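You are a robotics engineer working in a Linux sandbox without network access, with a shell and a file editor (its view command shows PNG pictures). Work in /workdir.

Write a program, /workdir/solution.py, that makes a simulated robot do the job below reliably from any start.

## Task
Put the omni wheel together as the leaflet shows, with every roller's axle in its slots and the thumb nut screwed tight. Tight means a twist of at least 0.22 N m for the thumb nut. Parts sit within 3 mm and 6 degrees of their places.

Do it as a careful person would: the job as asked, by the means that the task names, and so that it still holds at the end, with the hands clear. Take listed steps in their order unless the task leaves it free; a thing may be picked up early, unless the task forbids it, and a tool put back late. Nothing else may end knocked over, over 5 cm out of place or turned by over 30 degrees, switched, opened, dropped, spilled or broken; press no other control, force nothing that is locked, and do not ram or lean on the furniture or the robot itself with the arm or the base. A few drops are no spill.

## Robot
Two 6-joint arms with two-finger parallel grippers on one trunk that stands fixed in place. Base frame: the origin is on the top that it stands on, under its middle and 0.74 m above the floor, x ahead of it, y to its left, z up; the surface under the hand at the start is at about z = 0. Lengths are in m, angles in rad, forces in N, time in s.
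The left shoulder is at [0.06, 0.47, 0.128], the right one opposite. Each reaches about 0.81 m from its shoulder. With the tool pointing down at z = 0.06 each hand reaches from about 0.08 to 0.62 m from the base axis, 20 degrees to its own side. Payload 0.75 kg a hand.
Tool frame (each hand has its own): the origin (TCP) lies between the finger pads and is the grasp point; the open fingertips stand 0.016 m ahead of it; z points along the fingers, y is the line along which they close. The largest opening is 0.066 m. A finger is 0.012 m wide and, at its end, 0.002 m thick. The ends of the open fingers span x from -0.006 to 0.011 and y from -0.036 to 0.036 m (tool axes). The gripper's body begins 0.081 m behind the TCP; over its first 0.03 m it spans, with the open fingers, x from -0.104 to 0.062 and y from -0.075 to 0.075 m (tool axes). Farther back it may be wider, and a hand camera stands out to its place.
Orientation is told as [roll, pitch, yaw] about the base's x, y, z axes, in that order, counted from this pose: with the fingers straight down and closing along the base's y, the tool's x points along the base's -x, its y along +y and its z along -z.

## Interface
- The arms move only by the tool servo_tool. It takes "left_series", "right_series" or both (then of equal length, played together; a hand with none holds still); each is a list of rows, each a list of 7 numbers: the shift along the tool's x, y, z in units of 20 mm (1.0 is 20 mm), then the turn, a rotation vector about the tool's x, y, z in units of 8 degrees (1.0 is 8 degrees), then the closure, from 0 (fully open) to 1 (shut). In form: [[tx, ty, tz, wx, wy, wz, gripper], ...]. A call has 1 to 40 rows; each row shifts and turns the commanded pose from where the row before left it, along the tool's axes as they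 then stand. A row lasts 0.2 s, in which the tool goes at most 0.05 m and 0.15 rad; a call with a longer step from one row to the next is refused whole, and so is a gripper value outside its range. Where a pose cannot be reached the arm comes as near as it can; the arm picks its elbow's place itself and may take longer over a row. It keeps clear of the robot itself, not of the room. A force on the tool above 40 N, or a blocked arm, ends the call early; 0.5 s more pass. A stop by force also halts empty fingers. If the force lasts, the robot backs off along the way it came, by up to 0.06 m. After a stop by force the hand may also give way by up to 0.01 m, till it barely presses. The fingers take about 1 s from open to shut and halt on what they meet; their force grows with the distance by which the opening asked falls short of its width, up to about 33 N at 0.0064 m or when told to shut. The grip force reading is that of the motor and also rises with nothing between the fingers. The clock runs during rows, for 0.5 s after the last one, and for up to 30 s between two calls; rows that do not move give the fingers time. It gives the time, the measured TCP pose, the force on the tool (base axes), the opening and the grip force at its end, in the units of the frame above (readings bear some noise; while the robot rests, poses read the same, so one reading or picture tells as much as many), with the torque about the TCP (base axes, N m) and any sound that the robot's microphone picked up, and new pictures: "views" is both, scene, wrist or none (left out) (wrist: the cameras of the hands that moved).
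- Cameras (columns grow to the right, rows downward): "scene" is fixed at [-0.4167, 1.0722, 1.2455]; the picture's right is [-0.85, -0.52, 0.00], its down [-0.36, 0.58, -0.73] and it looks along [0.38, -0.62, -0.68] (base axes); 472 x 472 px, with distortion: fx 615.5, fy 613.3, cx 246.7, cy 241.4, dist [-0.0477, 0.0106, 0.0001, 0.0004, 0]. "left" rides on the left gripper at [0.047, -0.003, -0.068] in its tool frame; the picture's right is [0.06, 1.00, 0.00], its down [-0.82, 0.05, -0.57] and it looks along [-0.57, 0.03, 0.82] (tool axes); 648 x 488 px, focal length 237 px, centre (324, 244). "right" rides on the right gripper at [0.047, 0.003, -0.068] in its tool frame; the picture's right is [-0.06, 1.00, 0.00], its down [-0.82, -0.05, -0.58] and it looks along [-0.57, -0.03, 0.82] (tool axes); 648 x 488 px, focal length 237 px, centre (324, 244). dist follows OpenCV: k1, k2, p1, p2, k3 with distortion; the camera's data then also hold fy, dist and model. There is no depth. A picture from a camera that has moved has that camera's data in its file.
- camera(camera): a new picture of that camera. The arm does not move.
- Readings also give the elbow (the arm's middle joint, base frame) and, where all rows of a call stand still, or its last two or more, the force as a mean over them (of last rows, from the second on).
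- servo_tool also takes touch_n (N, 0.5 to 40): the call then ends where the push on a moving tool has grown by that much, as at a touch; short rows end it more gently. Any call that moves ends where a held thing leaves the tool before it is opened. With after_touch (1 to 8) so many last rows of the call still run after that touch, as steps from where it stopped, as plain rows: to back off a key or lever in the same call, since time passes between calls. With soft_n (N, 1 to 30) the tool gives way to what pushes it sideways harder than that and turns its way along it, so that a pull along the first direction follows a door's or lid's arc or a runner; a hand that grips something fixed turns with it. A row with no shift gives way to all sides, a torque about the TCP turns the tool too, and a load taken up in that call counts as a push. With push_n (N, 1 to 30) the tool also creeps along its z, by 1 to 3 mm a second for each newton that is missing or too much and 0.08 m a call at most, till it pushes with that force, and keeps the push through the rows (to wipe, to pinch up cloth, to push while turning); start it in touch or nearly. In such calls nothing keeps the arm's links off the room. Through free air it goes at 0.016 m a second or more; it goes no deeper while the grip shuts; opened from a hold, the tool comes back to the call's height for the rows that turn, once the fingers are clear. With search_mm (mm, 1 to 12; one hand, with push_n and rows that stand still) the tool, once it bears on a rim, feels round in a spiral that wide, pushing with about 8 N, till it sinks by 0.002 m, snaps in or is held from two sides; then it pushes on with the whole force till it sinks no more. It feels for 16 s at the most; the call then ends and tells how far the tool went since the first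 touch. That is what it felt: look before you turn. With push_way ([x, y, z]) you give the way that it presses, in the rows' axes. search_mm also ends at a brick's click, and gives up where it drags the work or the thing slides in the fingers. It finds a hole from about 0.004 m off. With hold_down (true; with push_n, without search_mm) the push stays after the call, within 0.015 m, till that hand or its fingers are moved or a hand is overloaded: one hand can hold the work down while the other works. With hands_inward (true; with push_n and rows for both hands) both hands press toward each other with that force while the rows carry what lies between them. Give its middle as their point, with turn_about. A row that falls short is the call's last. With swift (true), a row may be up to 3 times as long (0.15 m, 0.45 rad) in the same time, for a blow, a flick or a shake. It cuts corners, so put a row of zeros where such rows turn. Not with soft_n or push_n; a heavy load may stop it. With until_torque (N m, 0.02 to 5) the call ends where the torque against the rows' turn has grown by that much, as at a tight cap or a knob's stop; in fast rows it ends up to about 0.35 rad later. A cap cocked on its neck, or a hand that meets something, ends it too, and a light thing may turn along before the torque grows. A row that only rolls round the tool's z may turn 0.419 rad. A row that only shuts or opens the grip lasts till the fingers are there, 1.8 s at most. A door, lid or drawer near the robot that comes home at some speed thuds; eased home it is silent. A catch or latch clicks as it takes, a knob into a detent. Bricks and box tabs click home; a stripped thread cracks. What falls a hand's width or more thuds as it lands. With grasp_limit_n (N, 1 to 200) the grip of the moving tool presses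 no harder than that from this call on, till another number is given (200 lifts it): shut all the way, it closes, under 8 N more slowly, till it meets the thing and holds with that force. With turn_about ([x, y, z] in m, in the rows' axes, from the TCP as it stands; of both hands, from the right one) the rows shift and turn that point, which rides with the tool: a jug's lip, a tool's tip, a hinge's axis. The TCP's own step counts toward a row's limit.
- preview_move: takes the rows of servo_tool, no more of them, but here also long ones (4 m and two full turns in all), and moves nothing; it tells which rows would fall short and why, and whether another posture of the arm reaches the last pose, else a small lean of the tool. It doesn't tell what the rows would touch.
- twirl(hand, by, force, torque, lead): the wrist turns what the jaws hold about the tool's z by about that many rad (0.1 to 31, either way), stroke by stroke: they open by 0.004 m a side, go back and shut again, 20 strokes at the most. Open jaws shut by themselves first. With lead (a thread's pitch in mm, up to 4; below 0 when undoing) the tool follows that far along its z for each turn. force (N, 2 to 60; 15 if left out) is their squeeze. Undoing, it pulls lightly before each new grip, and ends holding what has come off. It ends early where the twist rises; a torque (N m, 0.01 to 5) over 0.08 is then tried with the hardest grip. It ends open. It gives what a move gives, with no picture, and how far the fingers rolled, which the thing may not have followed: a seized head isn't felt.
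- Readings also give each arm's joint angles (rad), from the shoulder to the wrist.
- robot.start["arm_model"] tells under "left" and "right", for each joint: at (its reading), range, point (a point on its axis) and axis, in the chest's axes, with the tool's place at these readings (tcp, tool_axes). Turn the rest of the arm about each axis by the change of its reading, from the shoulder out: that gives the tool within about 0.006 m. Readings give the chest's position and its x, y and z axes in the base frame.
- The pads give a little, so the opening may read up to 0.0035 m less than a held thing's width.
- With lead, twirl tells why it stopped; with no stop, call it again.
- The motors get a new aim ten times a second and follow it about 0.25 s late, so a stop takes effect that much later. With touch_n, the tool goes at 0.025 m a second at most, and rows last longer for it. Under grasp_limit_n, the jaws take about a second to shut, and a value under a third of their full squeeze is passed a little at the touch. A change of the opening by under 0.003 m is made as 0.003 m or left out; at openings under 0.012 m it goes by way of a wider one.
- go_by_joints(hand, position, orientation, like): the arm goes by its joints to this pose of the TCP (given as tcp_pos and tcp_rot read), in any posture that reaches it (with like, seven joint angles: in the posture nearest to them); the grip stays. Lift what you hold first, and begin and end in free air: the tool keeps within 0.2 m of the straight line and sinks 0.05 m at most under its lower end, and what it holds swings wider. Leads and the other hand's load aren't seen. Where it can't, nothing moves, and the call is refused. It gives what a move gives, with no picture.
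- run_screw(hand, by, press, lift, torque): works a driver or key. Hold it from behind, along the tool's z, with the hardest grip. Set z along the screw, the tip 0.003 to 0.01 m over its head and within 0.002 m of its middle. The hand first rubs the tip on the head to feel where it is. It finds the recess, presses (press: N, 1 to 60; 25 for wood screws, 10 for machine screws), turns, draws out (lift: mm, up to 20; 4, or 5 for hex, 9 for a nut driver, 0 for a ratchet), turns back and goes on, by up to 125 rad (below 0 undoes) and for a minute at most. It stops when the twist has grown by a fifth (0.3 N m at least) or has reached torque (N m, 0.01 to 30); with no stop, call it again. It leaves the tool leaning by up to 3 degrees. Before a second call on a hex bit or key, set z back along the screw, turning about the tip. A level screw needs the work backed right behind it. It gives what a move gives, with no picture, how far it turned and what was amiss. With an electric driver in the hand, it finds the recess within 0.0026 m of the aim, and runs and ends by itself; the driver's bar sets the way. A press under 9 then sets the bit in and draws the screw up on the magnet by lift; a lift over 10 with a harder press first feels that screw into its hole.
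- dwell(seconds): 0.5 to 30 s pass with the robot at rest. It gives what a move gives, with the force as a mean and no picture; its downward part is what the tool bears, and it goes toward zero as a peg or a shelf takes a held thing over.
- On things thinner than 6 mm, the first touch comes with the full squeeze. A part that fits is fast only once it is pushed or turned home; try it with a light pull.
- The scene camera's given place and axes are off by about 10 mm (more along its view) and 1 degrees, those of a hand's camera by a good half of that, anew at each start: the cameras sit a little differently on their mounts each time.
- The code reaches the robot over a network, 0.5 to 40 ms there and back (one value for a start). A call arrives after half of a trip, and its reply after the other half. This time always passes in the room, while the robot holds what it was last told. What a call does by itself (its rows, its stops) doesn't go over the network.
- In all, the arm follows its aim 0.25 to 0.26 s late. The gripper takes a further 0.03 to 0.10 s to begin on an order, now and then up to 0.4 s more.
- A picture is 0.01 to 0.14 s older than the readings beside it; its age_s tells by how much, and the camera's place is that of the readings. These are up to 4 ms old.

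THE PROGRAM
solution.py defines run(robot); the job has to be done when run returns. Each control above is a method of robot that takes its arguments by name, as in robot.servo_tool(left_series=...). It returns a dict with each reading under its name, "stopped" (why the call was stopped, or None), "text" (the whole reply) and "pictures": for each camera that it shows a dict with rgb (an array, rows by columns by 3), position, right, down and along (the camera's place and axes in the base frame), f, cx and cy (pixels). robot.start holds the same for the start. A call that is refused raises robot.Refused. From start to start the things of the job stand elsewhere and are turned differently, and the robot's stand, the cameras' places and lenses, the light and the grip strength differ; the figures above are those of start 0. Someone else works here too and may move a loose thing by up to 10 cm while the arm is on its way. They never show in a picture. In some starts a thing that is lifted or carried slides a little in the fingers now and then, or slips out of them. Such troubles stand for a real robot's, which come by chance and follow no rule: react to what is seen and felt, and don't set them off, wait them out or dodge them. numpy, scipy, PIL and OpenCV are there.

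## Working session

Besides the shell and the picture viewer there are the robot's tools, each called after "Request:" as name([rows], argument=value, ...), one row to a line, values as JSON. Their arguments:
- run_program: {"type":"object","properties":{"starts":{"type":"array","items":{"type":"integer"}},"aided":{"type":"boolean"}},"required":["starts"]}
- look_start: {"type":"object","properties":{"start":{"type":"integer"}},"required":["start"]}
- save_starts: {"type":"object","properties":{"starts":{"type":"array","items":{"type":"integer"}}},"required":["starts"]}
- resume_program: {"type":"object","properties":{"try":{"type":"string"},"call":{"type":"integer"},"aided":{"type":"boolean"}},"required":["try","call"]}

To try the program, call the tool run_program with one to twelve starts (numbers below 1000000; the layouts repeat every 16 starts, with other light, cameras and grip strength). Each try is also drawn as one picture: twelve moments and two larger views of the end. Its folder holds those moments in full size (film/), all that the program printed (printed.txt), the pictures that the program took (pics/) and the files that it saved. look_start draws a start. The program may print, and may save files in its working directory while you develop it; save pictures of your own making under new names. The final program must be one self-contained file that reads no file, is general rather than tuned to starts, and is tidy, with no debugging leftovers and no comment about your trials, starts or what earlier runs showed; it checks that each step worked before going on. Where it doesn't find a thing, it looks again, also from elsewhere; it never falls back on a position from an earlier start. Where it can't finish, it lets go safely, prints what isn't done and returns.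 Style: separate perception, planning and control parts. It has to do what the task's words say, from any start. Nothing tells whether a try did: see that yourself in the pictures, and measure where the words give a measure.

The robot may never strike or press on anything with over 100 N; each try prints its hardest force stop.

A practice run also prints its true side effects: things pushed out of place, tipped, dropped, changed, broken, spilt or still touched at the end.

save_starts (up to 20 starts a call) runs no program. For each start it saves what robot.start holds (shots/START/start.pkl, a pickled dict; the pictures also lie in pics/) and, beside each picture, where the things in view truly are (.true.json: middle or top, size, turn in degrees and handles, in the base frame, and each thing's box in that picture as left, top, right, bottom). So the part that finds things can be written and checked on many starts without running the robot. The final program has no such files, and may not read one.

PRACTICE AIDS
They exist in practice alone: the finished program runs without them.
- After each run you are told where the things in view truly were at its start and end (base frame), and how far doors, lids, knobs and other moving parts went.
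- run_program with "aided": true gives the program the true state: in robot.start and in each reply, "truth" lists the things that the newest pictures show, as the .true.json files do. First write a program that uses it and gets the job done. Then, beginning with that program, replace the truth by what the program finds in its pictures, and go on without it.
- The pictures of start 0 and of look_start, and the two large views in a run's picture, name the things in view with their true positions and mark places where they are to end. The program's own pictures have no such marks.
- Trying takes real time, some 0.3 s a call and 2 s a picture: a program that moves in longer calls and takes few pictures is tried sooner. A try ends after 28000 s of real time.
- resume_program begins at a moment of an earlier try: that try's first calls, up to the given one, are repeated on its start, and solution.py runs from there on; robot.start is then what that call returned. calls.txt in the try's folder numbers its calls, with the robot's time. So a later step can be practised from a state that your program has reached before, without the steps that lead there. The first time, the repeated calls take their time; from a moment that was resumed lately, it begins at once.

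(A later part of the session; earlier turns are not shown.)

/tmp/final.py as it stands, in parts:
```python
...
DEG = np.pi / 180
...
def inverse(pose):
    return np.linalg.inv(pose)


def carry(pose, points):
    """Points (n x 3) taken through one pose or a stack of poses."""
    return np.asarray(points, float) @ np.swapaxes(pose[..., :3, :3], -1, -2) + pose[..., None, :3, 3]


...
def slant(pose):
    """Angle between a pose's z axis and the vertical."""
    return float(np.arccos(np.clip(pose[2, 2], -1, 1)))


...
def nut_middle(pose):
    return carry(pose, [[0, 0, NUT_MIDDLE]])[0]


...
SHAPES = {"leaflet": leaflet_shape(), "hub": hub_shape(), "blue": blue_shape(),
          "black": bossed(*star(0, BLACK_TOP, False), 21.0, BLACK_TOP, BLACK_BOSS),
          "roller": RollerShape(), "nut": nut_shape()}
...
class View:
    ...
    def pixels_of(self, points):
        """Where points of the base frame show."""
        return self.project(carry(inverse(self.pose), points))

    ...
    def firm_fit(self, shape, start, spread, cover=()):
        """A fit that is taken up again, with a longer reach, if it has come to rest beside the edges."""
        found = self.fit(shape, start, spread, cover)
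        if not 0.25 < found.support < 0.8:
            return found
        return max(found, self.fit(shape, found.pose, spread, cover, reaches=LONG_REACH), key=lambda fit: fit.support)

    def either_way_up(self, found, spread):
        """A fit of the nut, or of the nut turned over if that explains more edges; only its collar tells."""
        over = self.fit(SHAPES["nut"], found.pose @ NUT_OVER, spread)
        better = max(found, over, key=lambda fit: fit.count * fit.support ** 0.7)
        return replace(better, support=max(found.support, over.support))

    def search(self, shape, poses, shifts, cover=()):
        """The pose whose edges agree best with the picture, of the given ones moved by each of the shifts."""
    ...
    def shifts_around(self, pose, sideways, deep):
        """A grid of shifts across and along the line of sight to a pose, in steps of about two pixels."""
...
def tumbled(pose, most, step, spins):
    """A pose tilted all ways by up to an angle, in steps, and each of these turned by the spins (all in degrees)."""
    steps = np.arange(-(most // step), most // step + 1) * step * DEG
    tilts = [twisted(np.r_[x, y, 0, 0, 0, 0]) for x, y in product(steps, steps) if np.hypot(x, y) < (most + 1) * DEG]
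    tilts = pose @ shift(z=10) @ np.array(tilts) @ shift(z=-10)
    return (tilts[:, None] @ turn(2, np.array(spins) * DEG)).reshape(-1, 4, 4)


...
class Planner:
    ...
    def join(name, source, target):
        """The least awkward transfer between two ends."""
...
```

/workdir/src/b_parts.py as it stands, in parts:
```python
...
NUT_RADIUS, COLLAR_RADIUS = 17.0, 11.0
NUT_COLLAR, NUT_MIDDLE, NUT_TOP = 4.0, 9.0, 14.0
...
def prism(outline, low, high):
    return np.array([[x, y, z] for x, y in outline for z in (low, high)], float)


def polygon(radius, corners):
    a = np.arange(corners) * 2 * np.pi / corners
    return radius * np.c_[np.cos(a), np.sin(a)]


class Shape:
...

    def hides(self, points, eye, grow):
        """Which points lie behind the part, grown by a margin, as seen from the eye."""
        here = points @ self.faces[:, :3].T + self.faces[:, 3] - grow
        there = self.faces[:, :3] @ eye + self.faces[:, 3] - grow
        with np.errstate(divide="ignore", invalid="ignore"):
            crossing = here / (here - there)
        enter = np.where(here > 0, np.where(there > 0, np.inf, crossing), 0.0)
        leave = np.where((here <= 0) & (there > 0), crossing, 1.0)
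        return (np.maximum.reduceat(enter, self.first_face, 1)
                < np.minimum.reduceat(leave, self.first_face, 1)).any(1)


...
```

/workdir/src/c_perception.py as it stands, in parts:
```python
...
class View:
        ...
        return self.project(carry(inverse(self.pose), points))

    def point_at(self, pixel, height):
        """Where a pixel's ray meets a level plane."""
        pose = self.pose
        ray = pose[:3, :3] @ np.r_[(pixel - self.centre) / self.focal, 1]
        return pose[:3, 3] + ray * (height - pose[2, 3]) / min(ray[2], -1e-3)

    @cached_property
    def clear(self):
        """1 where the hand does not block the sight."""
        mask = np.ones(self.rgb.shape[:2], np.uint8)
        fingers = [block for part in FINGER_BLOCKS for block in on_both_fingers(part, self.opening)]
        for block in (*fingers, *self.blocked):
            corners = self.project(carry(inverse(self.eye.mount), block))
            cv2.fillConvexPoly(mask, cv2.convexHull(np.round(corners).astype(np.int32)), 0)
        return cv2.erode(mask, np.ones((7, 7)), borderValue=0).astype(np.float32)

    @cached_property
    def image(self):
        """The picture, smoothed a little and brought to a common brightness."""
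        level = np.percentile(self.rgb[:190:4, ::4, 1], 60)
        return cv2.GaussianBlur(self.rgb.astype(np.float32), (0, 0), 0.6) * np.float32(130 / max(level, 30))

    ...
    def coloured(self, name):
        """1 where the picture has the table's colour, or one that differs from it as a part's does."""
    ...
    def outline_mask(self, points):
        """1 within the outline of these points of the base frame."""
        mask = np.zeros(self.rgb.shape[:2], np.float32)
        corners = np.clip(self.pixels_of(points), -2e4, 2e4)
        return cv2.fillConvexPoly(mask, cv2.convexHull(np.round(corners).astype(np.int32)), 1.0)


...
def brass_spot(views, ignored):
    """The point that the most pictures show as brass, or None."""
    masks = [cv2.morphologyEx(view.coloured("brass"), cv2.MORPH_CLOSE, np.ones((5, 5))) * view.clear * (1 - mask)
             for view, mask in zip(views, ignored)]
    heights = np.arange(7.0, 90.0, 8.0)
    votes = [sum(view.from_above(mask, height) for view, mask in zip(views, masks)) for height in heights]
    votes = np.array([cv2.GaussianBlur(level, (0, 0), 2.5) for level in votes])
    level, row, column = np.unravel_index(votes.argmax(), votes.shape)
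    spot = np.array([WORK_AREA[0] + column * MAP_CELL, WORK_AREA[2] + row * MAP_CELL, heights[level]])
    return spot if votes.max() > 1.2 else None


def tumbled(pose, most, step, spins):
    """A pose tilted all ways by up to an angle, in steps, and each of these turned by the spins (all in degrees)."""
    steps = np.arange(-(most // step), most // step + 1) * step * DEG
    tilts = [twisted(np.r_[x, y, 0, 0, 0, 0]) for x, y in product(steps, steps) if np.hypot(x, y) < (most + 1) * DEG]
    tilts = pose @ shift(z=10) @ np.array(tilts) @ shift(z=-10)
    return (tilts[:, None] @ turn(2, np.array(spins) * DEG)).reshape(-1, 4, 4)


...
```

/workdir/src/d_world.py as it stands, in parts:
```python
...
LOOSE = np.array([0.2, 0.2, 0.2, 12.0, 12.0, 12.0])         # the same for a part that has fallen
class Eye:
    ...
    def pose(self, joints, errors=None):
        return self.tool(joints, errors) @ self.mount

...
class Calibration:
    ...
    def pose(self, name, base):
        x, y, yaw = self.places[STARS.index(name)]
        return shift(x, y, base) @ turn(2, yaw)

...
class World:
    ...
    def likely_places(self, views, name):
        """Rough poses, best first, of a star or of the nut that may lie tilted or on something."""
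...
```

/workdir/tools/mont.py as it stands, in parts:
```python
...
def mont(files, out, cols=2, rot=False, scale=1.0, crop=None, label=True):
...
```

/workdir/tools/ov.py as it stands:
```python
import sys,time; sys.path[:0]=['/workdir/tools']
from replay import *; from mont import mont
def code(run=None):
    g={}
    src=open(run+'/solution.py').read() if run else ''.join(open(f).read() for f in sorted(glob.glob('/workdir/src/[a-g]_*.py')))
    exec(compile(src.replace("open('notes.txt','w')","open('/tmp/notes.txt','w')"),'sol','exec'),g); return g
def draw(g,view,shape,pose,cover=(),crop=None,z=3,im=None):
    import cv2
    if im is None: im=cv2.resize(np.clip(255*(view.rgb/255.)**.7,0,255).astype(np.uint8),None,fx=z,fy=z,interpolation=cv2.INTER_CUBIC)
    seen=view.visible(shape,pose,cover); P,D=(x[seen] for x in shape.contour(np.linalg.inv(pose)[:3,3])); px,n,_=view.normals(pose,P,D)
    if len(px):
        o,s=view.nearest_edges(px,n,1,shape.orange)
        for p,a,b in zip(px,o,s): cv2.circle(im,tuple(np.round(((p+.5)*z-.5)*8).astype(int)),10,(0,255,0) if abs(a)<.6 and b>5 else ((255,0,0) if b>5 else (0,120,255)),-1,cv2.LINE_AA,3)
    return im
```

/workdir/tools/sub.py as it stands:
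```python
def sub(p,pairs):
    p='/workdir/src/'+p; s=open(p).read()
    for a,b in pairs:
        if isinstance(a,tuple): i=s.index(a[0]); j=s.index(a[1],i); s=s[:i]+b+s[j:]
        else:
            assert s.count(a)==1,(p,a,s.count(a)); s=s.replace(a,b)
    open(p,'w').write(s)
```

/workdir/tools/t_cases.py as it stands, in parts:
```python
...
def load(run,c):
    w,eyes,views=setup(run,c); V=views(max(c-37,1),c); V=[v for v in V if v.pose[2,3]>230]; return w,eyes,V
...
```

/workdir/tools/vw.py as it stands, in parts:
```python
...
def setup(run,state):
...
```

```bash
cd /workdir/runs; grep -E "SETBACK|NUT|DROP|rescue|pick|fallen" 035_start323/notes.txt | cut -c1-150 | awk '$1>380' | uniq -f3 | grep -v "fallen nut" | head -50; tail -22 035_start323/calls.txt | cut -c1-200
```

```text
414 833s fallen parts {'nut': array([[   1. ,    0. ,    0.1,  297.4],
414 833s NUT (array([ 298.7, -165.9,   15.2]), 45) true [(array([ 297., -163.,   14.]), 45)]
417 864s SETBACK the nut is not where it was
470 975s fallen parts {}
470 975s NUT (array([ 299.2, -164.4,    9. ]), 0) true [(array([ 297., -163.,   14.]), 45)]
473 992s SETBACK the nut is not where it was
536 1130s fallen parts {'nut': array([[   1. ,    0. ,    0.1,  297.8],
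536 1130s NUT (array([ 299. , -165.9,   15.1]), 45) true [(array([ 297., -163.,   14.]), 45)]
539 1156s rescue nut right 1.76 [ 297.5 -159.8    8.8] 46.79
545 1167s pick nut [-0.2  0.1 -0. ]deg [0.8 0.6 0.8]
581 1239s fallen parts {}
581 1239s NUT (array([ 339. , -240.3,    9. ]), 0) true [(array([ 337., -239.,    7.]), 0)]
587 1254s pick nut [-0.   0.3  0.2]deg [ 0.  -0.1  0.9]
590 1266s DROP [267.5  -6.7 109.6] 85.88 wheel [272.8  31.1]
592 1268s SETBACK dropped on purpose
655 1405s fallen parts {'nut': array([[  1. ,  -0.1,  -0. , 256.4],
655 1405s NUT (array([256. ,   1.8,  68.4]), 47) true [(array([255.,   4.,  67.]), 47)]
658 1428s rescue nut right 0.89 [255.8   7.9  62.7] 47.90
669 1443s pick nut [-1.2 -1.3  0.5]deg [-7.4  7.1 -7.5]
669 1443s SETBACK the fingers do not get down to the nut
731 1577s fallen parts {'nut': array([[  1. ,  -0.1,  -0. , 257.2],
731 1577s NUT (array([256.9,   1.7,  68.7]), 46) true [(array([256.,   4.,  67.]), 46)]
734 1598s rescue nut right 1.31 [257.1   7.9  62.8] 48.90
745 1612s pick nut [ 0.  -1.8 -0.2]deg [-9.1  2.2 -7. ]
745 1612s SETBACK the fingers do not get down to the nut
807 1753s fallen parts {'nut': array([[  1. ,  -0.1,   0. , 256.6],
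807 1753s NUT (array([256.8,  -2.1,  71.6]), 45) true [(array([256.,   4.,  67.]), 46)]
810 1787s rescue nut right 1.64 [256.9   7.2  62. ] 44.74
817 1798s pick nut [ 0.6  0.1 -0.2]deg [-0.6 -0.8 -0.6]
818 1800s SETBACK the fingers have missed the nut
882 1946s fallen parts {'nut': array([[  1. ,  -0.1,  -0.1, 259.2],
882 1946s NUT (array([258.4,  25.1,  69.5]), 60) true [(array([257.,  27.,  69.]), 60)]
887 1989s rescue nut right 1.22 [259.1  31.9  64.4] 59.06
898 2004s pick nut [-1.6 -2.2  1. ]deg [-10.9   7.7  -9.6]
898 2004s SETBACK the fingers do not get down to the nut
961 2145s fallen parts {'nut': array([[  1. ,  -0.1,  -0. , 262.4],
961 2145s NUT (array([262. ,  47.4,  67.8]), 48) true [(array([261.,  49.,  67.]), 48)]
966 2174s rescue nut right 0.89 [263.   53.5  61.9] 46.41
977 2189s pick nut [-1.4 -1.3  0.2]deg [-7.5  7.  -7.4]
977 2189s SETBACK the fingers do not get down to the nut
977 2189s SETBACK the right arm refused: row 1 steps farther than a row can; nothing moved
958 2134.6 s go_by_joints
959 2143.3 s servo_tool
960 2144.3 s servo_tool
961 2145.0 s servo_tool
962 2160.5 s go_by_joints
963 2167.1 s servo_tool
964 2167.9 s go_by_joints
965 2173.7 s servo_tool
966 2174.4 s servo_tool
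967 2175.7 s go_by_joints
968 2177.9 s servo_tool
969 2178.6 s servo_tool
970 2182.2 s servo_tool
971 2183.2 s servo_tool
972 2184.1 s servo_tool
973 2185.1 s servo_tool
974 2186.0 s servo_tool
975 2186.9 s servo_tool
976 2187.9 s servo_tool
977 2188.8 s servo_tool
978 2189.9 s go_by_joints
979 2195.9 s servo_tool
```

```bash
cd /workdir/tools; python3 - <<'E'
import pickle,numpy as np
np.set_printoptions(precision=3,suppress=True,linewidth=200)
L=pickle.load(open('/workdir/runs/035_start323/log.pkl','rb'))
for i in range(968,len(L)):
    n,k,r,t=L[i]; print(i,n,{a:b for a,b in k.items() if a!='views'},np.array(r['right_tcp_pos']),np.array(r['right_joint angles']),r['right_ft_force'],r['stopped'],[l for l in r['text'].split('\n') if not l.startswith(('left_','right_','chest','time_s'))][:2])
E
cd ../runs; ls 035_start322/pics | tail -3; grep -E "SETBACK|NUT|DROP|rescue|pick|gap|star black|twist|moved|reject" 035_start322/notes.txt | cut -c1-130 | awk '$1>905 && $1<945 || $1>1270' | cut -d' ' -f1,3- | uniq | head -70
```

```text
968 servo_tool {'right_series': 8} [0.272 0.017 0.103] [ 0.972  0.349  0.     1.73   0.934  0.67  -0.073] [2.2, 2.4, -1.6] None ["right joints allow a turn about the tool's z of: [3.142, -2.967]"]
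969 servo_tool {'right_series': 1} [0.272 0.017 0.103] [ 0.972  0.349  0.     1.73   0.932  0.67  -0.072] [4.3, 5.5, -1.1] None ["right joints allow a turn about the tool's z of: [3.142, -2.967]"]
970 servo_tool {'right_series': 13} [0.273 0.039 0.093] [ 0.995  0.417  0.     1.67   0.977  0.642 -0.133] [-3.4, -8.8, 5.8] None ["right joints allow a turn about the tool's z of: [3.142, -2.793]"]
971 servo_tool {'right_series': 2} [0.273 0.039 0.092] [ 0.995  0.417  0.     1.67   0.979  0.641 -0.134] [5.0, -0.7, 11.9] None ["right joints allow a turn about the tool's z of: [3.142, -2.793]"]
972 servo_tool {'right_series': 2} [0.273 0.039 0.092] [ 0.995  0.417  0.     1.674  0.984  0.637 -0.136] [6.6, 1.3, 21.8] None ["right joints allow a turn about the tool's z of: [3.142, -2.793]"]
973 servo_tool {'right_series': 2} [0.273 0.039 0.092] [ 0.993  0.417  0.     1.677  0.998  0.635 -0.145] [7.2, 1.4, 24.1] None ["right joints allow a turn about the tool's z of: [3.142, -2.793]"]
974 servo_tool {'right_series': 2} [0.273 0.039 0.092] [ 0.993  0.417  0.     1.677  0.998  0.635 -0.147] [-2.1, -8.4, 20.3] None ["right joints allow a turn about the tool's z of: [3.142, -2.793]"]
975 servo_tool {'right_series': 2} [0.273 0.04  0.092] [ 0.993  0.419  0.     1.677  0.998  0.635 -0.147] [-1.7, -9.4, 20.3] None ["right joints allow a turn about the tool's z of: [3.142, -2.793]"]
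976 servo_tool {'right_series': 2} [0.273 0.04  0.092] [ 0.993  0.419  0.     1.677  0.998  0.635 -0.147] [-1.9, -9.2, 21.0] None ["right joints allow a turn about the tool's z of: [3.142, -2.793]"]
977 servo_tool {'right_series': 2} [0.273 0.04  0.092] [ 0.993  0.419  0.     1.677  1.     0.635 -0.147] [2.4, -4.0, 21.5] None ["right joints allow a turn about the tool's z of: [3.142, -2.793]"]
978 go_by_joints {'hand': 'right', 'position': [0.2740279611259393, 0.04178567120424225, 0.10557327317868928], 'orientation': [0.8254382457387601, -0.2050270215497878, 0.34213501578654215]} [0.273 0.04  0.092] [ 0.993  0.419  0.     1.677  1.004  0.637 -0.147] [-1.3, -2.8, 0.4] None []
979 servo_tool {'right_series': 27} [ 0.277 -0.438  0.279] [ 0.112 -0.374  0.     1.782  0.04   1.848  0.106] [-1.5, -0.9, -6.7] None ["right joints allow a turn about the tool's z of: [2.793, -3.142]"]
996_right.png
999_right.json
999_right.png
914 pick nut [-0.2 -0.1  0. ]deg [-0.5  0.2  0.1]
918 star black 0.93/166
918 moved black
918 rejected black
918 SETBACK the wheel is not where it was
940 star black 0.91/197
940 star black 0.83/220
940 star black 0.00/0
940 star black 0.91/126
940 star black 0.99/69
940 star black 0.93/162
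940 star black 0.00/0
940 star black 0.83/221
940 moved black
940 star black 0.00/0
940 star black 0.97/38
940 star black 0.00/0
940 NUT None true [(array([289., 435., 264.]), 5)]
942 star black 0.92/162
942 moved black
942 rejected black
942 SETBACK the wheel is not where it was
1280 star black 0.88/194
1280 gap 1.58 -7.51 -18.96 [('wheel', [0.255, 0.095, 0.042], 127.0, 0), ('thumb', [0.255, 0.096, 0.083], -151.0, 0)]
1291 star black 0.91/196
1291 gap 1.20 16.65 -23.58 [('wheel', [0.257, 0.092, 0.042], 122.0, 0), ('thumb', [0.256, 0.093, 0.083], 47.0, 0)]
1305 star black 0.84/198
1305 moved black
1305 rejected black
1310 star black 0.86/180
1310 moved black
1310 rejected black
1316 SETBACK the wheel is not where it was
1344 star black 0.86/243
1344 star black 0.92/153
1344 star black 0.73/132
1344 star black 0.94/93
1344 star black 0.82/69
1344 star black 0.96/188
1344 star black 0.00/0
1344 star black 0.87/228
1344 star black 0.92/99
1344 star black 0.86/64
1344 star black 0.00/0
1344 NUT None true [(array([255.,  94.,  83.]), 0)]
1347 star black 0.88/214
1347 moved black
1347 gap 1.77 10.83 -22.30 [('wheel', [0.256, 0.093, 0.042], 123.0, 0), ('thumb', [0.255, 0.094, 0.083], 48.0, 0)]
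1362 star black 0.85/170
1362 gap 0.96 12.37 -29.14 [('wheel', [0.258, 0.09, 0.042], 116.0, 0), ('thumb', [0.257, 0.091, 0.082], -75.0, 0)]
1375 star black 0.81/186
1375 moved black
1375 rejected black
1380 star black 0.89/180
1380 gap 0.98 12.25 -29.09 [('wheel', [0.258, 0.09, 0.042], 116.0, 0), ('thumb', [0.257, 0.091, 0.082], -75.0, 0)]
1385 twist 5.00 0.12 32.30 [116.0, -80.0] 
1386 twist 17.00 0.09 32.30 [116.0, -92.0] 
1387 twist 29.00 0.15 32.30 [116.0, -103.0] 
1388 twist 41.00 0.20 32.30 [116.0, -115.0] 
1389 twist 46.00 0.21 32.30 [116.0, -120.0] 
1390 twist 51.00 0.20 32.30 [116.0, -125.0] 
1391 twist 56.00 0.11 32.30 [116.0, -130.0] 
1392 twist 68.00 0.17 32.30 [115.0, -142.0] 
1393 twist 73.00 0.19 32.30 [115.0, -147.0] 
1394 twist 78.00 0.26 32.30 [115.0, -151.0] 
1395 twist 83.00 0.21 32.30 [115.0, -156.0] 
1396 twist 88.00 0.24 32.30 [115.0, -160.0] 
1397 twist 90.00 0.23 32.30 [115.0, -162.0] 
1400 star black 0.78/146
1400 gap 0.44 19.62 -29.69 [('wheel', [0.258, 0.091, 0.042], 115.0, 0), ('thumb', [0.257, 0.092, 0.082], -162.0, 0)]
```

View /workdir/runs/035_start322/film.png

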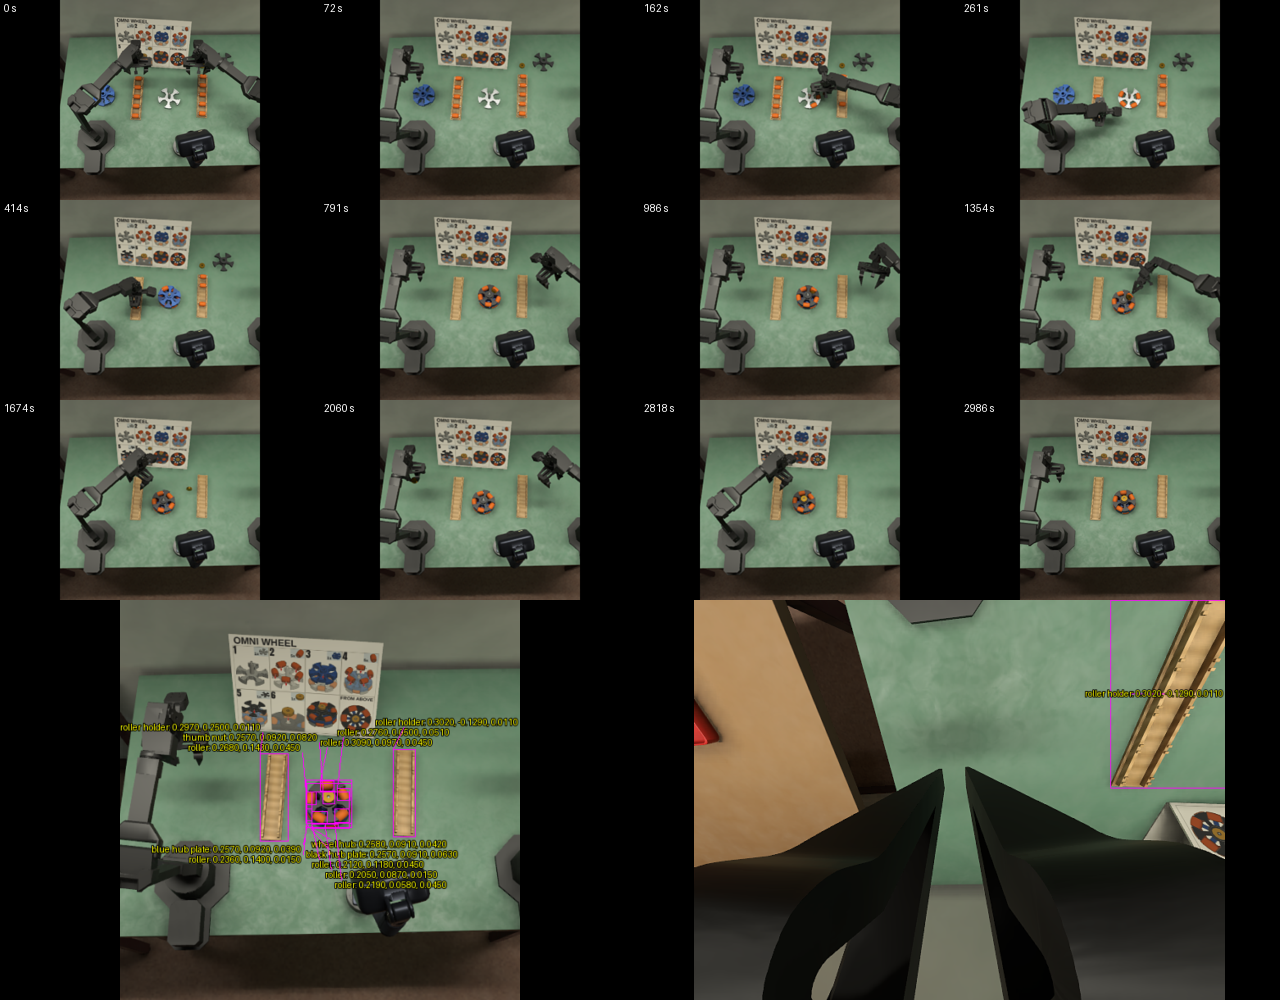

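```bash
cd /workdir/tools; python3 - <<'E'
import pickle,numpy as np
for run in ('035_start322','035_start330'):
    L=pickle.load(open(f'/workdir/runs/{run}/log.pkl','rb')); last=None
    for i,(n,k,r,t) in enumerate(L):
        T=r.get('truth',[])
        if i<345 or not T: continue
        b=[(round(t['centre'][2]*1000),t['tilt']) for t in T if t['name'].startswith('black')]; z=[round(t['centre'][2]*1000) for t in T if t['name']=='roller']
        if b and z and (b,max(z))!=last: last=(b,max(z)); print(run[-3:],i,last)
E
cd ../runs; for r in 324 321 330; do echo == $r; grep -E "SETBACK|NUT|rescue|pick nut|fallen nut" 035_start$r/notes.txt | cut -c1-130 | cut -d' ' -f1,3- | awk '$2=="fallen"{s=s" "$4; next} {if(s!=""){print "   fits:" substr(s,1,130); s=""} print}' | awk -v r=$r '{ if (r==324 && NR>14 && NR<36 || r==321 && NR>5 && NR<30 || r==330 && NR>14 && NR<34) print }'; done; grep "star black" 035_start330/notes.txt | tail -12 | cut -d' ' -f5 | tr '\n' ' '
```

```text
322 345 ([(61, 1)], 45)
322 348 ([(60, 0)], 45)
322 477 ([(61, 0)], 45)
322 481 ([(60, 0)], 45)
322 555 ([(60, 0)], 46)
322 556 ([(62, 1)], 49)
322 557 ([(62, 2)], 49)
322 560 ([(62, 2)], 50)
322 562 ([(63, 3)], 51)
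322 635 ([(64, 3)], 51)
322 636 ([(65, 4)], 51)
322 643 ([(63, 3)], 51)
322 1358 ([(63, 2)], 51)
322 1360 ([(63, 3)], 51)
322 1372 ([(63, 2)], 51)
330 345 ([(12, 0)], 45)
330 355 ([(12, 0)], 58)
330 356 ([(12, 0)], 112)
330 358 ([(12, 0)], 71)
330 360 ([(12, 0)], 55)
330 361 ([(12, 0)], 57)
330 363 ([(12, 0)], 59)
330 364 ([(12, 0)], 56)
330 366 ([(12, 0)], 57)
330 367 ([(12, 0)], 59)
330 368 ([(12, 0)], 58)
330 369 ([(12, 0)], 48)
330 374 ([(12, 0)], 46)
330 375 ([(12, 0)], 45)
330 382 ([(12, 0)], 46)
330 383 ([(12, 0)], 86)
330 384 ([(12, 0)], 113)
330 385 ([(12, 0)], 114)
330 386 ([(12, 0)], 71)
330 388 ([(12, 0)], 56)
330 390 ([(12, 0)], 58)
330 391 ([(12, 0)], 59)
330 393 ([(12, 0)], 60)
330 394 ([(12, 0)], 58)
330 395 ([(12, 0)], 60)
330 396 ([(12, 0)], 46)
330 398 ([(12, 0)], 45)
330 409 ([(50, 0)], 45)
330 410 ([(105, 0)], 45)
330 411 ([(106, 0)], 45)
330 412 ([(107, 0)], 45)
330 414 ([(99, 0)], 45)
330 417 ([(78, 0)], 45)
330 418 ([(71, 0)], 45)
330 420 ([(72, 0)], 45)
330 422 ([(71, 0)], 45)
330 424 ([(62, 0)], 45)
330 425 ([(60, 0)], 45)
330 768 ([(61, 0)], 45)
330 769 ([(60, 0)], 45)
== 324
472 pick nut [ 0.   0.2 -0. ]deg [-0.3  0.8  0.5]
508 NUT (array([341. ,  78.7,   9. ]), 0) true [(array([339.,  78.,   7.]), 0)]
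515 pick nut [0.  0.3 0.1]deg [0.2 0.3 0.2]
520 SETBACK dropped on purpose
547 NUT (array([307.7,  82.3,   9. ]), 0) true [(array([305.,  81.,   7.]), 180)]
550 SETBACK the nut lies the other way up
   fits: 0.88/120
555 rescue nut right 4.50 [307.2  82.9  14.2] 179.84
   fits: 0.88/119
560 pick nut [-0.1 -0.3 -0.2]deg [-0.6  0.6 -0.1]
   fits: 0.82/112 0.91/87
572 rescue nut right 4.64 [ 256.6 -293.4   16.1] 88.90
   fits: 0.77/69
579 pick nut [-0.1 -0.2 -0.4]deg [ 0.2 -0.5  0.4]
582 SETBACK the right arm was stopped: stopped in row 11 (right hand): the held thing left the tool; the commanded pose is n
   fits: 0.29/36 0.69/88 0.33/42 0.42/51 0.39/49 0.40/56
645 NUT None true [(array([ 321., -205.,   17.]), 90)]
645 SETBACK the next part (nut) is not to be seen
   fits: 0.70/87 0.34/38 0.33/40 0.36/42 0.46/38 0.43/49
707 NUT None true [(array([ 321., -205.,   17.]), 90)]
707 SETBACK the next part (nut) is not to be seen
== 321
   fits: 0.80/61
425 rescue nut right 0.98 [383.7 -74.3  17.2] 59.29
   fits: 0.76/61
433 pick nut [-0.  -0.1  0.1]deg [-0.2 -0.5  0.2]
469 NUT (array([ 378.6, -260.3,    9. ]), 0) true [(array([ 383., -261.,    7.]), 0)]
476 pick nut [0.2 0.4 0.1]deg [0.7 0.  0.4]
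481 SETBACK dropped on purpose
   fits: 0.76/73 0.76/73 0.65/66 0.65/71 0.64/68 0.74/81 0.53/58 0.44/35 0.67/73 0.75/72 0.64/65 0.65/71 0.63/67 0.74/81 0.55/60 0.51/56 0
543 NUT (array([242.3,  -4.2,  67.2]), 16) true [(array([247.,  -5.,  66.]), 17)]
   fits: 0.66/67
548 rescue nut right 0.32 [243.9  -2.6  59.4] 15.63
   fits: 0.55/42
551 SETBACK the nut is not where it was
   fits: 0.46/35 0.66/71 0.63/51 0.65/70 0.40/49 0.59/63
615 NUT None true [(array([247.,  -5.,  66.]), 17)]
615 SETBACK the next part (nut) is not to be seen
   fits: 0.51/41 0.64/51 0.63/69 0.65/70 0.55/46 0.64/68
678 NUT None true [(array([247.,  -5.,  66.]), 17)]
678 SETBACK the next part (nut) is not to be seen
   fits: 0.51/41 0.60/48 0.60/67 0.50/54 0.45/49 0.62/66
741 NUT None true [(array([247.,  -5.,  66.]), 17)]
741 SETBACK the next part (nut) is not to be seen
   fits: 0.86/83 0.86/83 0.59/61 0.64/65 0.68/73 0.71/77 0.58/63 0.45/43 0.65/66 0.59/64 0.51/53 0.60/64
804 NUT (array([243.1,  -4. ,  67.3]), 16) true [(array([247.,  -5.,  66.]), 17)]
== 330
   fits: 0.84/117
616 rescue nut left 4.01 [ 330.1 -103.8   74.4] 179.72
   fits: 0.86/118
624 pick nut [-0.2  0.6 -0.9]deg [-0.   0.  -0.2]
   fits: 0.76/104 0.86/81
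636 rescue nut left 4.31 [348.3 234.3  16.7] 87.69
   fits: 0.88/80
642 pick nut [0.2 0.1 0.3]deg [ 1.  -0.3  0.1]
678 NUT (array([111. , 251.3,   9. ]), 0) true [(array([112., 247.,   7.]), 0)]
685 pick nut [-0.2  0.2 -0.1]deg [-0.   0.5  0.9]
690 SETBACK dropped on purpose
   fits: 0.70/71 0.71/72 0.72/83 0.73/82 0.77/91 0.39/52 0.70/83 0.72/82 0.70/71 0.73/85 0.73/83 0.79/90 0.37/49 0.66/78 0.72/81 0.71/72 0
754 NUT (array([342.1, -80.5,  69.3]), 61) true [(array([343., -86.,  68.]), 60)]
   fits: 0.67/51
759 rescue nut left 0.69 [348.7 -85.7  64. ] 64.02
   fits: 0.71/54
770 pick nut [ 0.8 -0.   0.2]deg [-1.9 -2.7 -1.4]
771 SETBACK the fingers have missed the nut
   fits: 0.65/70 0.75/86 0.64/68 0.76/87 0.44/59 0.65/61 0.49/59 0.76/90 0.55/69 0.66/63 0.67/102 0.65/69 0.76/86 0.33/44 0.62/60 0.66/101
0.00/0 0.82/112 0.89/92 0.74/207 0.00/0 0.73/213 0.00/0 0.68/148 0.00/0 0.82/112 0.75/210 0.00/0 
```

```bash
cd /workdir/tools; grep -c rejected ../runs/03[12]*/notes.txt | grep -v ":0"; cat > t_x.py <<'E'
from vw import *
ims=[]
for run,c,t in [('035_start324',645,(321,-205,17)),('035_start321',615,(247,-5,66)),('035_start323',414,(297,-163,14)),('035_start323',655,(255,4,67))]:
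    w,eyes,views=setup(run,c); V=views(c-62,c); far=[v for v in V if v.pose[2,3]>270]; near=V[-3:]; G=w.likely_places(far,'nut'); m=nut_middle(G[0]); print(run,m,t,len(far))
    for v in near:
        turned=inverse(v.pose)@tumbled(G[0],90,15,(0,15)); S=SHAPES['nut']
        f=v.either_way_up(v.firm_fit(S,v.search(S,turned,v.shifts_around(turned[0],12,12)),LOOSE),LOOSE); print('  ',f.support,f.count,nut_middle(v.pose@f.pose)-t,slant(v.pose@f.pose)/DEG)
        p=v.pixels_of(m[None])[0].astype(int)*3; im=draw(g,v,S,f.pose); cv2.drawMarker(im,tuple(int(x) for x in p),(255,0,255)); im=cv2.copyMakeBorder(im,200,200,200,200,0); ims.append(im[p[1]+50:p[1]+350,p[0]+50:p[0]+350])
mont(ims,'/workdir/view/a.png',3)
E
python3 t_x.py
```

```text
../runs/031_start102/notes.txt:12
../runs/032_start209/notes.txt:1
../runs/032_start218/notes.txt:1
035_start324 [ 322. -204.   15.] (321, -205, 17) 16
   0.6875 88 [-11.    7.4  23.8] 95.4569738598867
   0.2857142857142857 36 [ -0.8   9.9 -10.8] 92.69047784421524
   0.328125 42 [ 7.3  8.8 -5.3] 72.07849300196642
035_start321 [241.  -6.  63.] (247, -5, 66) 16
   0.6296296296296297 51 [-5.6  0.7 -0.7] 12.633255742517736
   0.6574074074074074 71 [-4.6 -0.   1. ] 17.613234779784992
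   0.4605263157894737 35 [-0.8 -2.3  2.9] 44.481149647885914
035_start323 [ 298. -165.   15.] (297, -163, 14) 16
   0.8504672897196262 91 [ 2.  -2.6  0.7] 44.72670155170709
   0.8076923076923077 84 [ 2.  -2.7  0.9] 44.32367903155705
   0.7904761904761904 83 [ 1.7 -2.9  1.2] 45.06709588142607
035_start323 [253.   0.  63.] (255, 4, 67) 16
   0.7843137254901961 80 [ 1.  -2.2  1.4] 47.07290033973567
   0.7789473684210526 74 [ 1.4 -2.8  1.5] 47.262795192861645
   0.7570093457943925 81 [ 0.6 -2.6  2.2] 46.778020876303984
```

View /workdir/view/a.png

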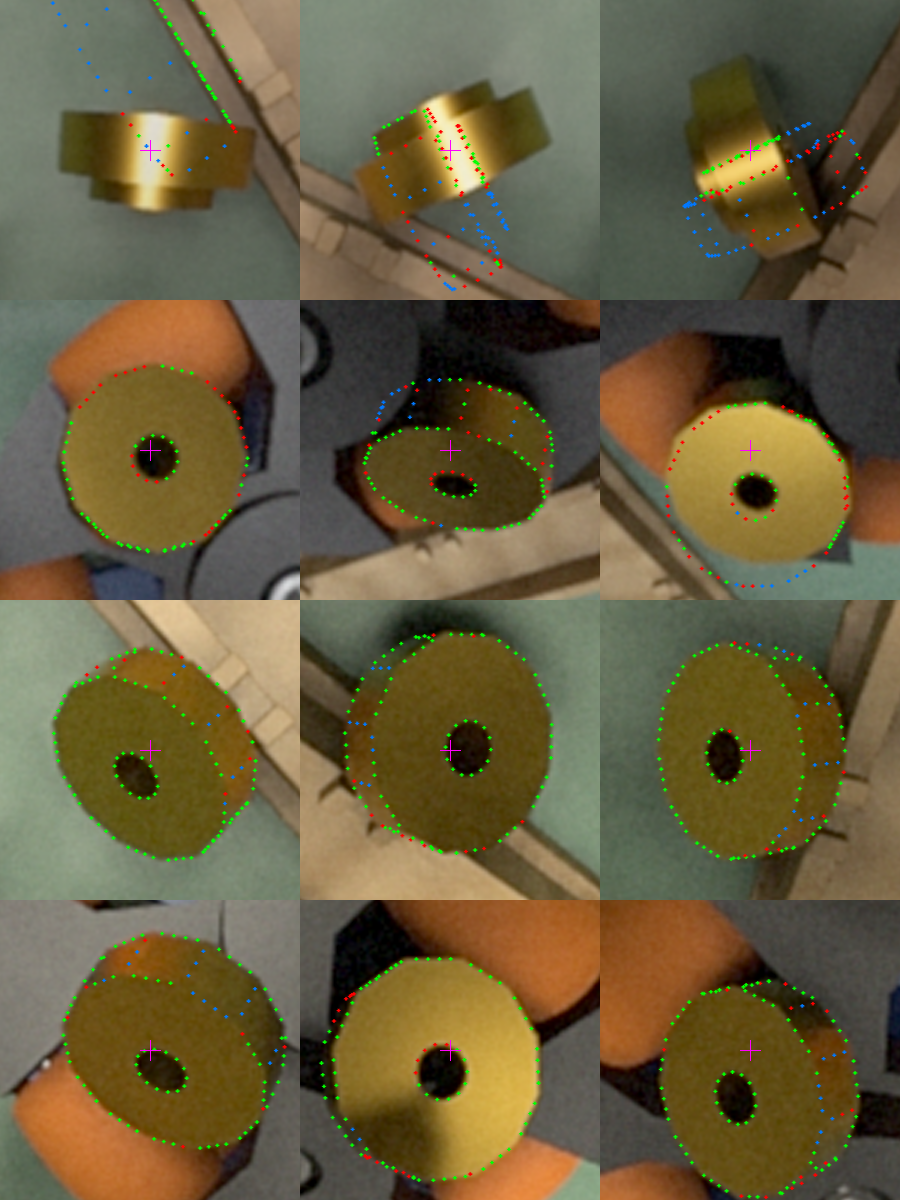

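```bash
cd /workdir/tools; cat > e_tmp.py <<'E'
from sub import sub
sub('b_parts.py',[
('    def hides(self','''    def gap(self, points):
        """About the least distance of each set of points (... x n x 3) from the part."""
        return np.maximum.reduceat(points @ self.faces[:, :3].T + self.faces[:, 3], self.first_face, -1).min((-1, -2))

    def hides(self'''),
])
sub('c_perception.py',[
('''    @cached_property
    def orangeness''','''    @cached_property
    def brass(self):
        """1 where the picture shows brass, with the streaks of glare on it filled in."""
        mask = self.coloured("brass")
        return np.maximum(mask, cv2.morphologyEx(mask, cv2.MORPH_CLOSE, np.ones((21, 21))) * self.glare)

    @cached_property
    def orangeness'''),
('''    masks = [cv2.morphologyEx(view.coloured("brass"), cv2.MORPH_CLOSE, np.ones((5, 5))) * view.clear * (1 - mask)
             for view, mask in zip(views, ignored)]
''','''    masks = [view.brass * view.clear * (1 - mask) for view, mask in zip(views, ignored)]
'''),
('def tumbled(','''def brass_overlap(view, poses):
    """For poses of the nut at about one place: how well each outline, centred on the brass there, agrees with it."""
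    middle = nut_middle(poses[0])
    around = view.outline_mask(prism(polygon(26, 12), -15, 15) + middle)
    brass = np.argwhere(view.brass * around)[:, ::-1]
    if len(brass) < 30:
        return np.zeros(len(poses))
    x, y = (brass - brass.min(0) + 40).T
    shares = []
    for corners in view.pixels_of(carry(poses, prism(polygon(NUT_RADIUS, 12), NUT_COLLAR - 1, NUT_TOP))):
        corners = np.round(corners - corners.mean(0) + [x.mean(), y.mean()]).astype(np.int32)
        outline = cv2.fillConvexPoly(np.zeros((y.max() + 40, x.max() + 40), np.uint8), cv2.convexHull(corners), 1)
        shares.append(outline[y, x].sum() / (outline.sum() + (outline[y, x] == 0).sum()))
    return np.array(shares)


def tumbled('''),
])
E
python3 e_tmp.py; cat > t_x.py <<'E'
from vw import *
def cases():
    for run in sorted(os.listdir('/workdir/runs')):
        if not run.startswith('035'): continue
        last=None; fit=False
        for l in open('/workdir/runs/'+run+'/notes.txt'):
            if ' SETBACK' in l or ' next ' in l or ' rescue ' in l: fit=False
            fit|=' fallen nut' in l
            if ' NUT ' in l and fit:
                m=re.search(r'true \[\(array\(\[(.*?)\]\), (\d+)\)',l); c=int(l.split()[0]); t=np.array([float(x) for x in m[1].split(',')])
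                if t[2]<150 and (last is None or np.abs(t-last).max()>2): last=t; yield run,c,t,int(m[2])
if __name__=='__main__':
  for run,c,t,tilt in cases():
    w,eyes,views=setup(run,c); V=views(c-62,c); far=[v for v in V if v.pose[2,3]>270][-16:]; near=V[-3:]; G=w.likely_places(far,'nut')
    if not G: print(run,c,'no spot'); continue
    P=tumbled(G[0],90,10,(0,)); sc=sum(brass_overlap(v,P) for v in near)/3; b=P[sc.argmax()]; out=[]
    for v in near:
        turned=inverse(v.pose)@tumbled(b,10,10,(0,10,20)); S=SHAPES['nut']
        f=v.either_way_up(v.firm_fit(S,v.search(S,turned,v.shifts_around(turned[0],8,8)),LOOSE),LOOSE); p=v.pose@f.pose
        out.append('%.2f/%d %.0f %.0f iou%.2f'%(f.support,f.count,np.linalg.norm(nut_middle(p)-t),slant(p)/DEG,brass_overlap(v,p[None])[0]))
    print(run[-3:],c,t[2],tilt,(nut_middle(G[0])-t).round(),'sil %.0f %.2f |'%(slant(b)/DEG,sc.max()),' | '.join(out),flush=True)
E
python3 t_x.py
```

```text
321 422 22.0 60 [-4. -3.  1.] sil 67 0.70 | 0.75/79 3 60 iou0.84 | 0.52/64 10 112 iou0.43 | 0.84/85 3 59 iou0.83
321 469 7.0 0 [-1.  3.  0.] sil 91 0.00 | 0.00/0 3 100 iou0.00 | 0.00/0 3 100 iou0.00 | 0.00/0 3 100 iou0.00
321 543 66.0 17 [-6. -1. -3.] sil 32 0.83 | 0.74/71 5 16 iou0.86 | 0.34/45 11 138 iou0.60 | 0.63/64 6 17 iou0.81
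321 1049 7.0 0 [-4. -1.  0.] sil 91 0.00 | 0.00/0 5 100 iou0.00 | 0.00/0 5 100 iou0.00 | 0.00/0 5 100 iou0.00
321 1121 13.0 0 [-2.  4.  2.] sil 32 0.89 | 0.63/64 4 6 iou0.85 | 0.73/67 4 3 iou0.90 | 0.51/39 2 15 iou0.88
321 1423 13.0 0 [-3.  5.  2.] sil 14 0.89 | 0.52/53 4 6 iou0.87 | 0.62/47 4 19 iou0.89 | 0.76/78 5 1 iou0.88
321 1634 13.0 0 [-2.  2.  2.] sil 20 0.89 | 0.56/57 5 4 iou0.87 | 0.70/56 3 7 iou0.90 | 0.45/34 2 20 iou0.87
322 465 68.0 53 [-4.  4.  3.] sil 64 0.78 | 0.80/86 4 53 iou0.77 | 0.85/88 3 53 iou0.78 | 0.72/82 4 52 iou0.66
322 545 68.0 55 [-6.  3.  3.] sil 80 0.70 | 0.85/91 4 55 iou0.70 | 0.86/95 4 55 iou0.46 | 0.27/32 8 81 iou0.75
322 626 76.0 50 [-13.   8.  -5.] sil 54 0.85 | 0.76/102 11 54 iou0.77 | 0.32/38 16 62 iou0.85 | 0.85/87 11 51 iou0.85
322 706 74.0 28 [-14.   8. -11.] sil 36 0.84 | 0.82/88 12 30 iou0.83 | 0.83/85 12 30 iou0.76 | 0.80/82 12 30 iou0.78
322 756 7.0 0 [-14.   7.   0.] sil 41 0.22 | 0.00/0 16 32 iou0.00 | 0.89/30 26 35 iou0.57 | 0.00/0 16 32 iou0.00
322 832 17.0 90 [-13.  15. -10.] sil 90 0.73 | 0.77/109 17 89 iou0.62 | 0.82/67 17 89 iou0.75 | 0.84/88 20 89 iou0.80
322 885 7.0 0 [-13.  12.   0.] sil 91 0.00 | 0.00/0 17 100 iou0.00 | 0.00/0 17 100 iou0.00 | 0.00/0 17 100 iou0.00
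323 414 14.0 45 [ 1. -2.  1.] sil 51 0.83 | 0.84/90 3 45 iou0.81 | 0.79/85 4 44 iou0.79 | 0.80/82 4 45 iou0.81
323 581 7.0 0 [ 3. -1.  0.] sil 91 0.00 | 0.00/0 4 100 iou0.00 | 0.00/0 4 100 iou0.00 | 0.00/0 4 100 iou0.00
323 655 67.0 47 [-2. -4. -4.] sil 51 0.83 | 0.78/80 3 47 iou0.75 | 0.55/42 2 44 iou0.90 | 0.76/81 3 47 iou0.75
323 882 69.0 60 [2. 0. 2.] sil 91 0.55 | 0.26/32 5 93 iou0.46 | 0.41/48 11 108 iou0.50 | 0.26/29 13 84 iou0.62
323 961 67.0 48 [1. 2. 4.] sil 50 0.70 | 0.76/81 2 48 iou0.77 | 0.86/92 2 48 iou0.70 | 0.75/92 3 133 iou0.70
324 508 7.0 0 [1. 3. 0.] sil 22 0.53 | 0.74/79 3 0 iou0.67 | 0.70/76 4 1 iou0.61 | 0.00/0 3 32 iou0.00
324 645 17.0 90 [  4.   4. -10.] sil 86 0.72 | 0.72/78 3 88 iou0.64 | 0.58/61 5 87 iou0.64 | 0.48/63 2 83 iou0.73
328 447 68.0 55 [-3. -4.  3.] sil 64 0.66 | 0.81/88 4 55 iou0.59 | 0.83/110 4 54 iou0.72 | 0.70/76 5 55 iou0.72
328 567 7.0 0 [-7.  3.  0.] sil 91 0.00 | 0.00/0 7 100 iou0.00 | 0.00/0 7 100 iou0.00 | 0.00/0 7 100 iou0.00
328 642 20.0 149 [-5.  1. -5.] sil 36 0.86 | 0.80/117 4 149 iou0.82 | 0.63/68 4 152 iou0.82 | 0.86/132 4 149 iou0.80
328 794 20.0 149 [-5.  0. -5.] sil 36 0.85 | 0.80/119 5 149 iou0.81 | 0.62/48 4 13 iou0.82 | 0.86/132 5 149 iou0.80
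328 939 22.0 143 [-3.  0. -7.] sil 41 0.87 | 0.84/129 5 143 iou0.81 | 0.80/119 5 143 iou0.80 | 0.44/45 9 49 iou0.75
328 1272 7.0 0 [-6.  2.  0.] sil 10 0.26 | 0.00/0 6 20 iou0.00 | 0.67/54 6 3 iou0.67 | 0.00/0 6 20 iou0.00
330 545 67.0 180 [1. 4. 4.] sil 85 0.52 | 0.39/42 6 58 iou0.03 | 0.33/40 24 91 iou0.64 | 0.42/45 5 88 iou0.80
330 678 7.0 0 [-3.  5.  0.] sil 91 0.00 | 0.00/0 5 100 iou0.00 | 0.00/0 5 100 iou0.00 | 0.00/0 5 100 iou0.00
330 754 68.0 60 [3. 2. 3.] sil 85 0.61 | 0.70/71 6 61 iou0.82 | 0.71/80 6 60 iou0.53 | 0.32/41 5 91 iou0.45
330 834 68.0 60 [5. 4. 3.] sil 64 0.74 | 0.67/68 6 62 iou0.83 | 0.75/86 6 60 iou0.68 | 0.62/78 5 118 iou0.72
```

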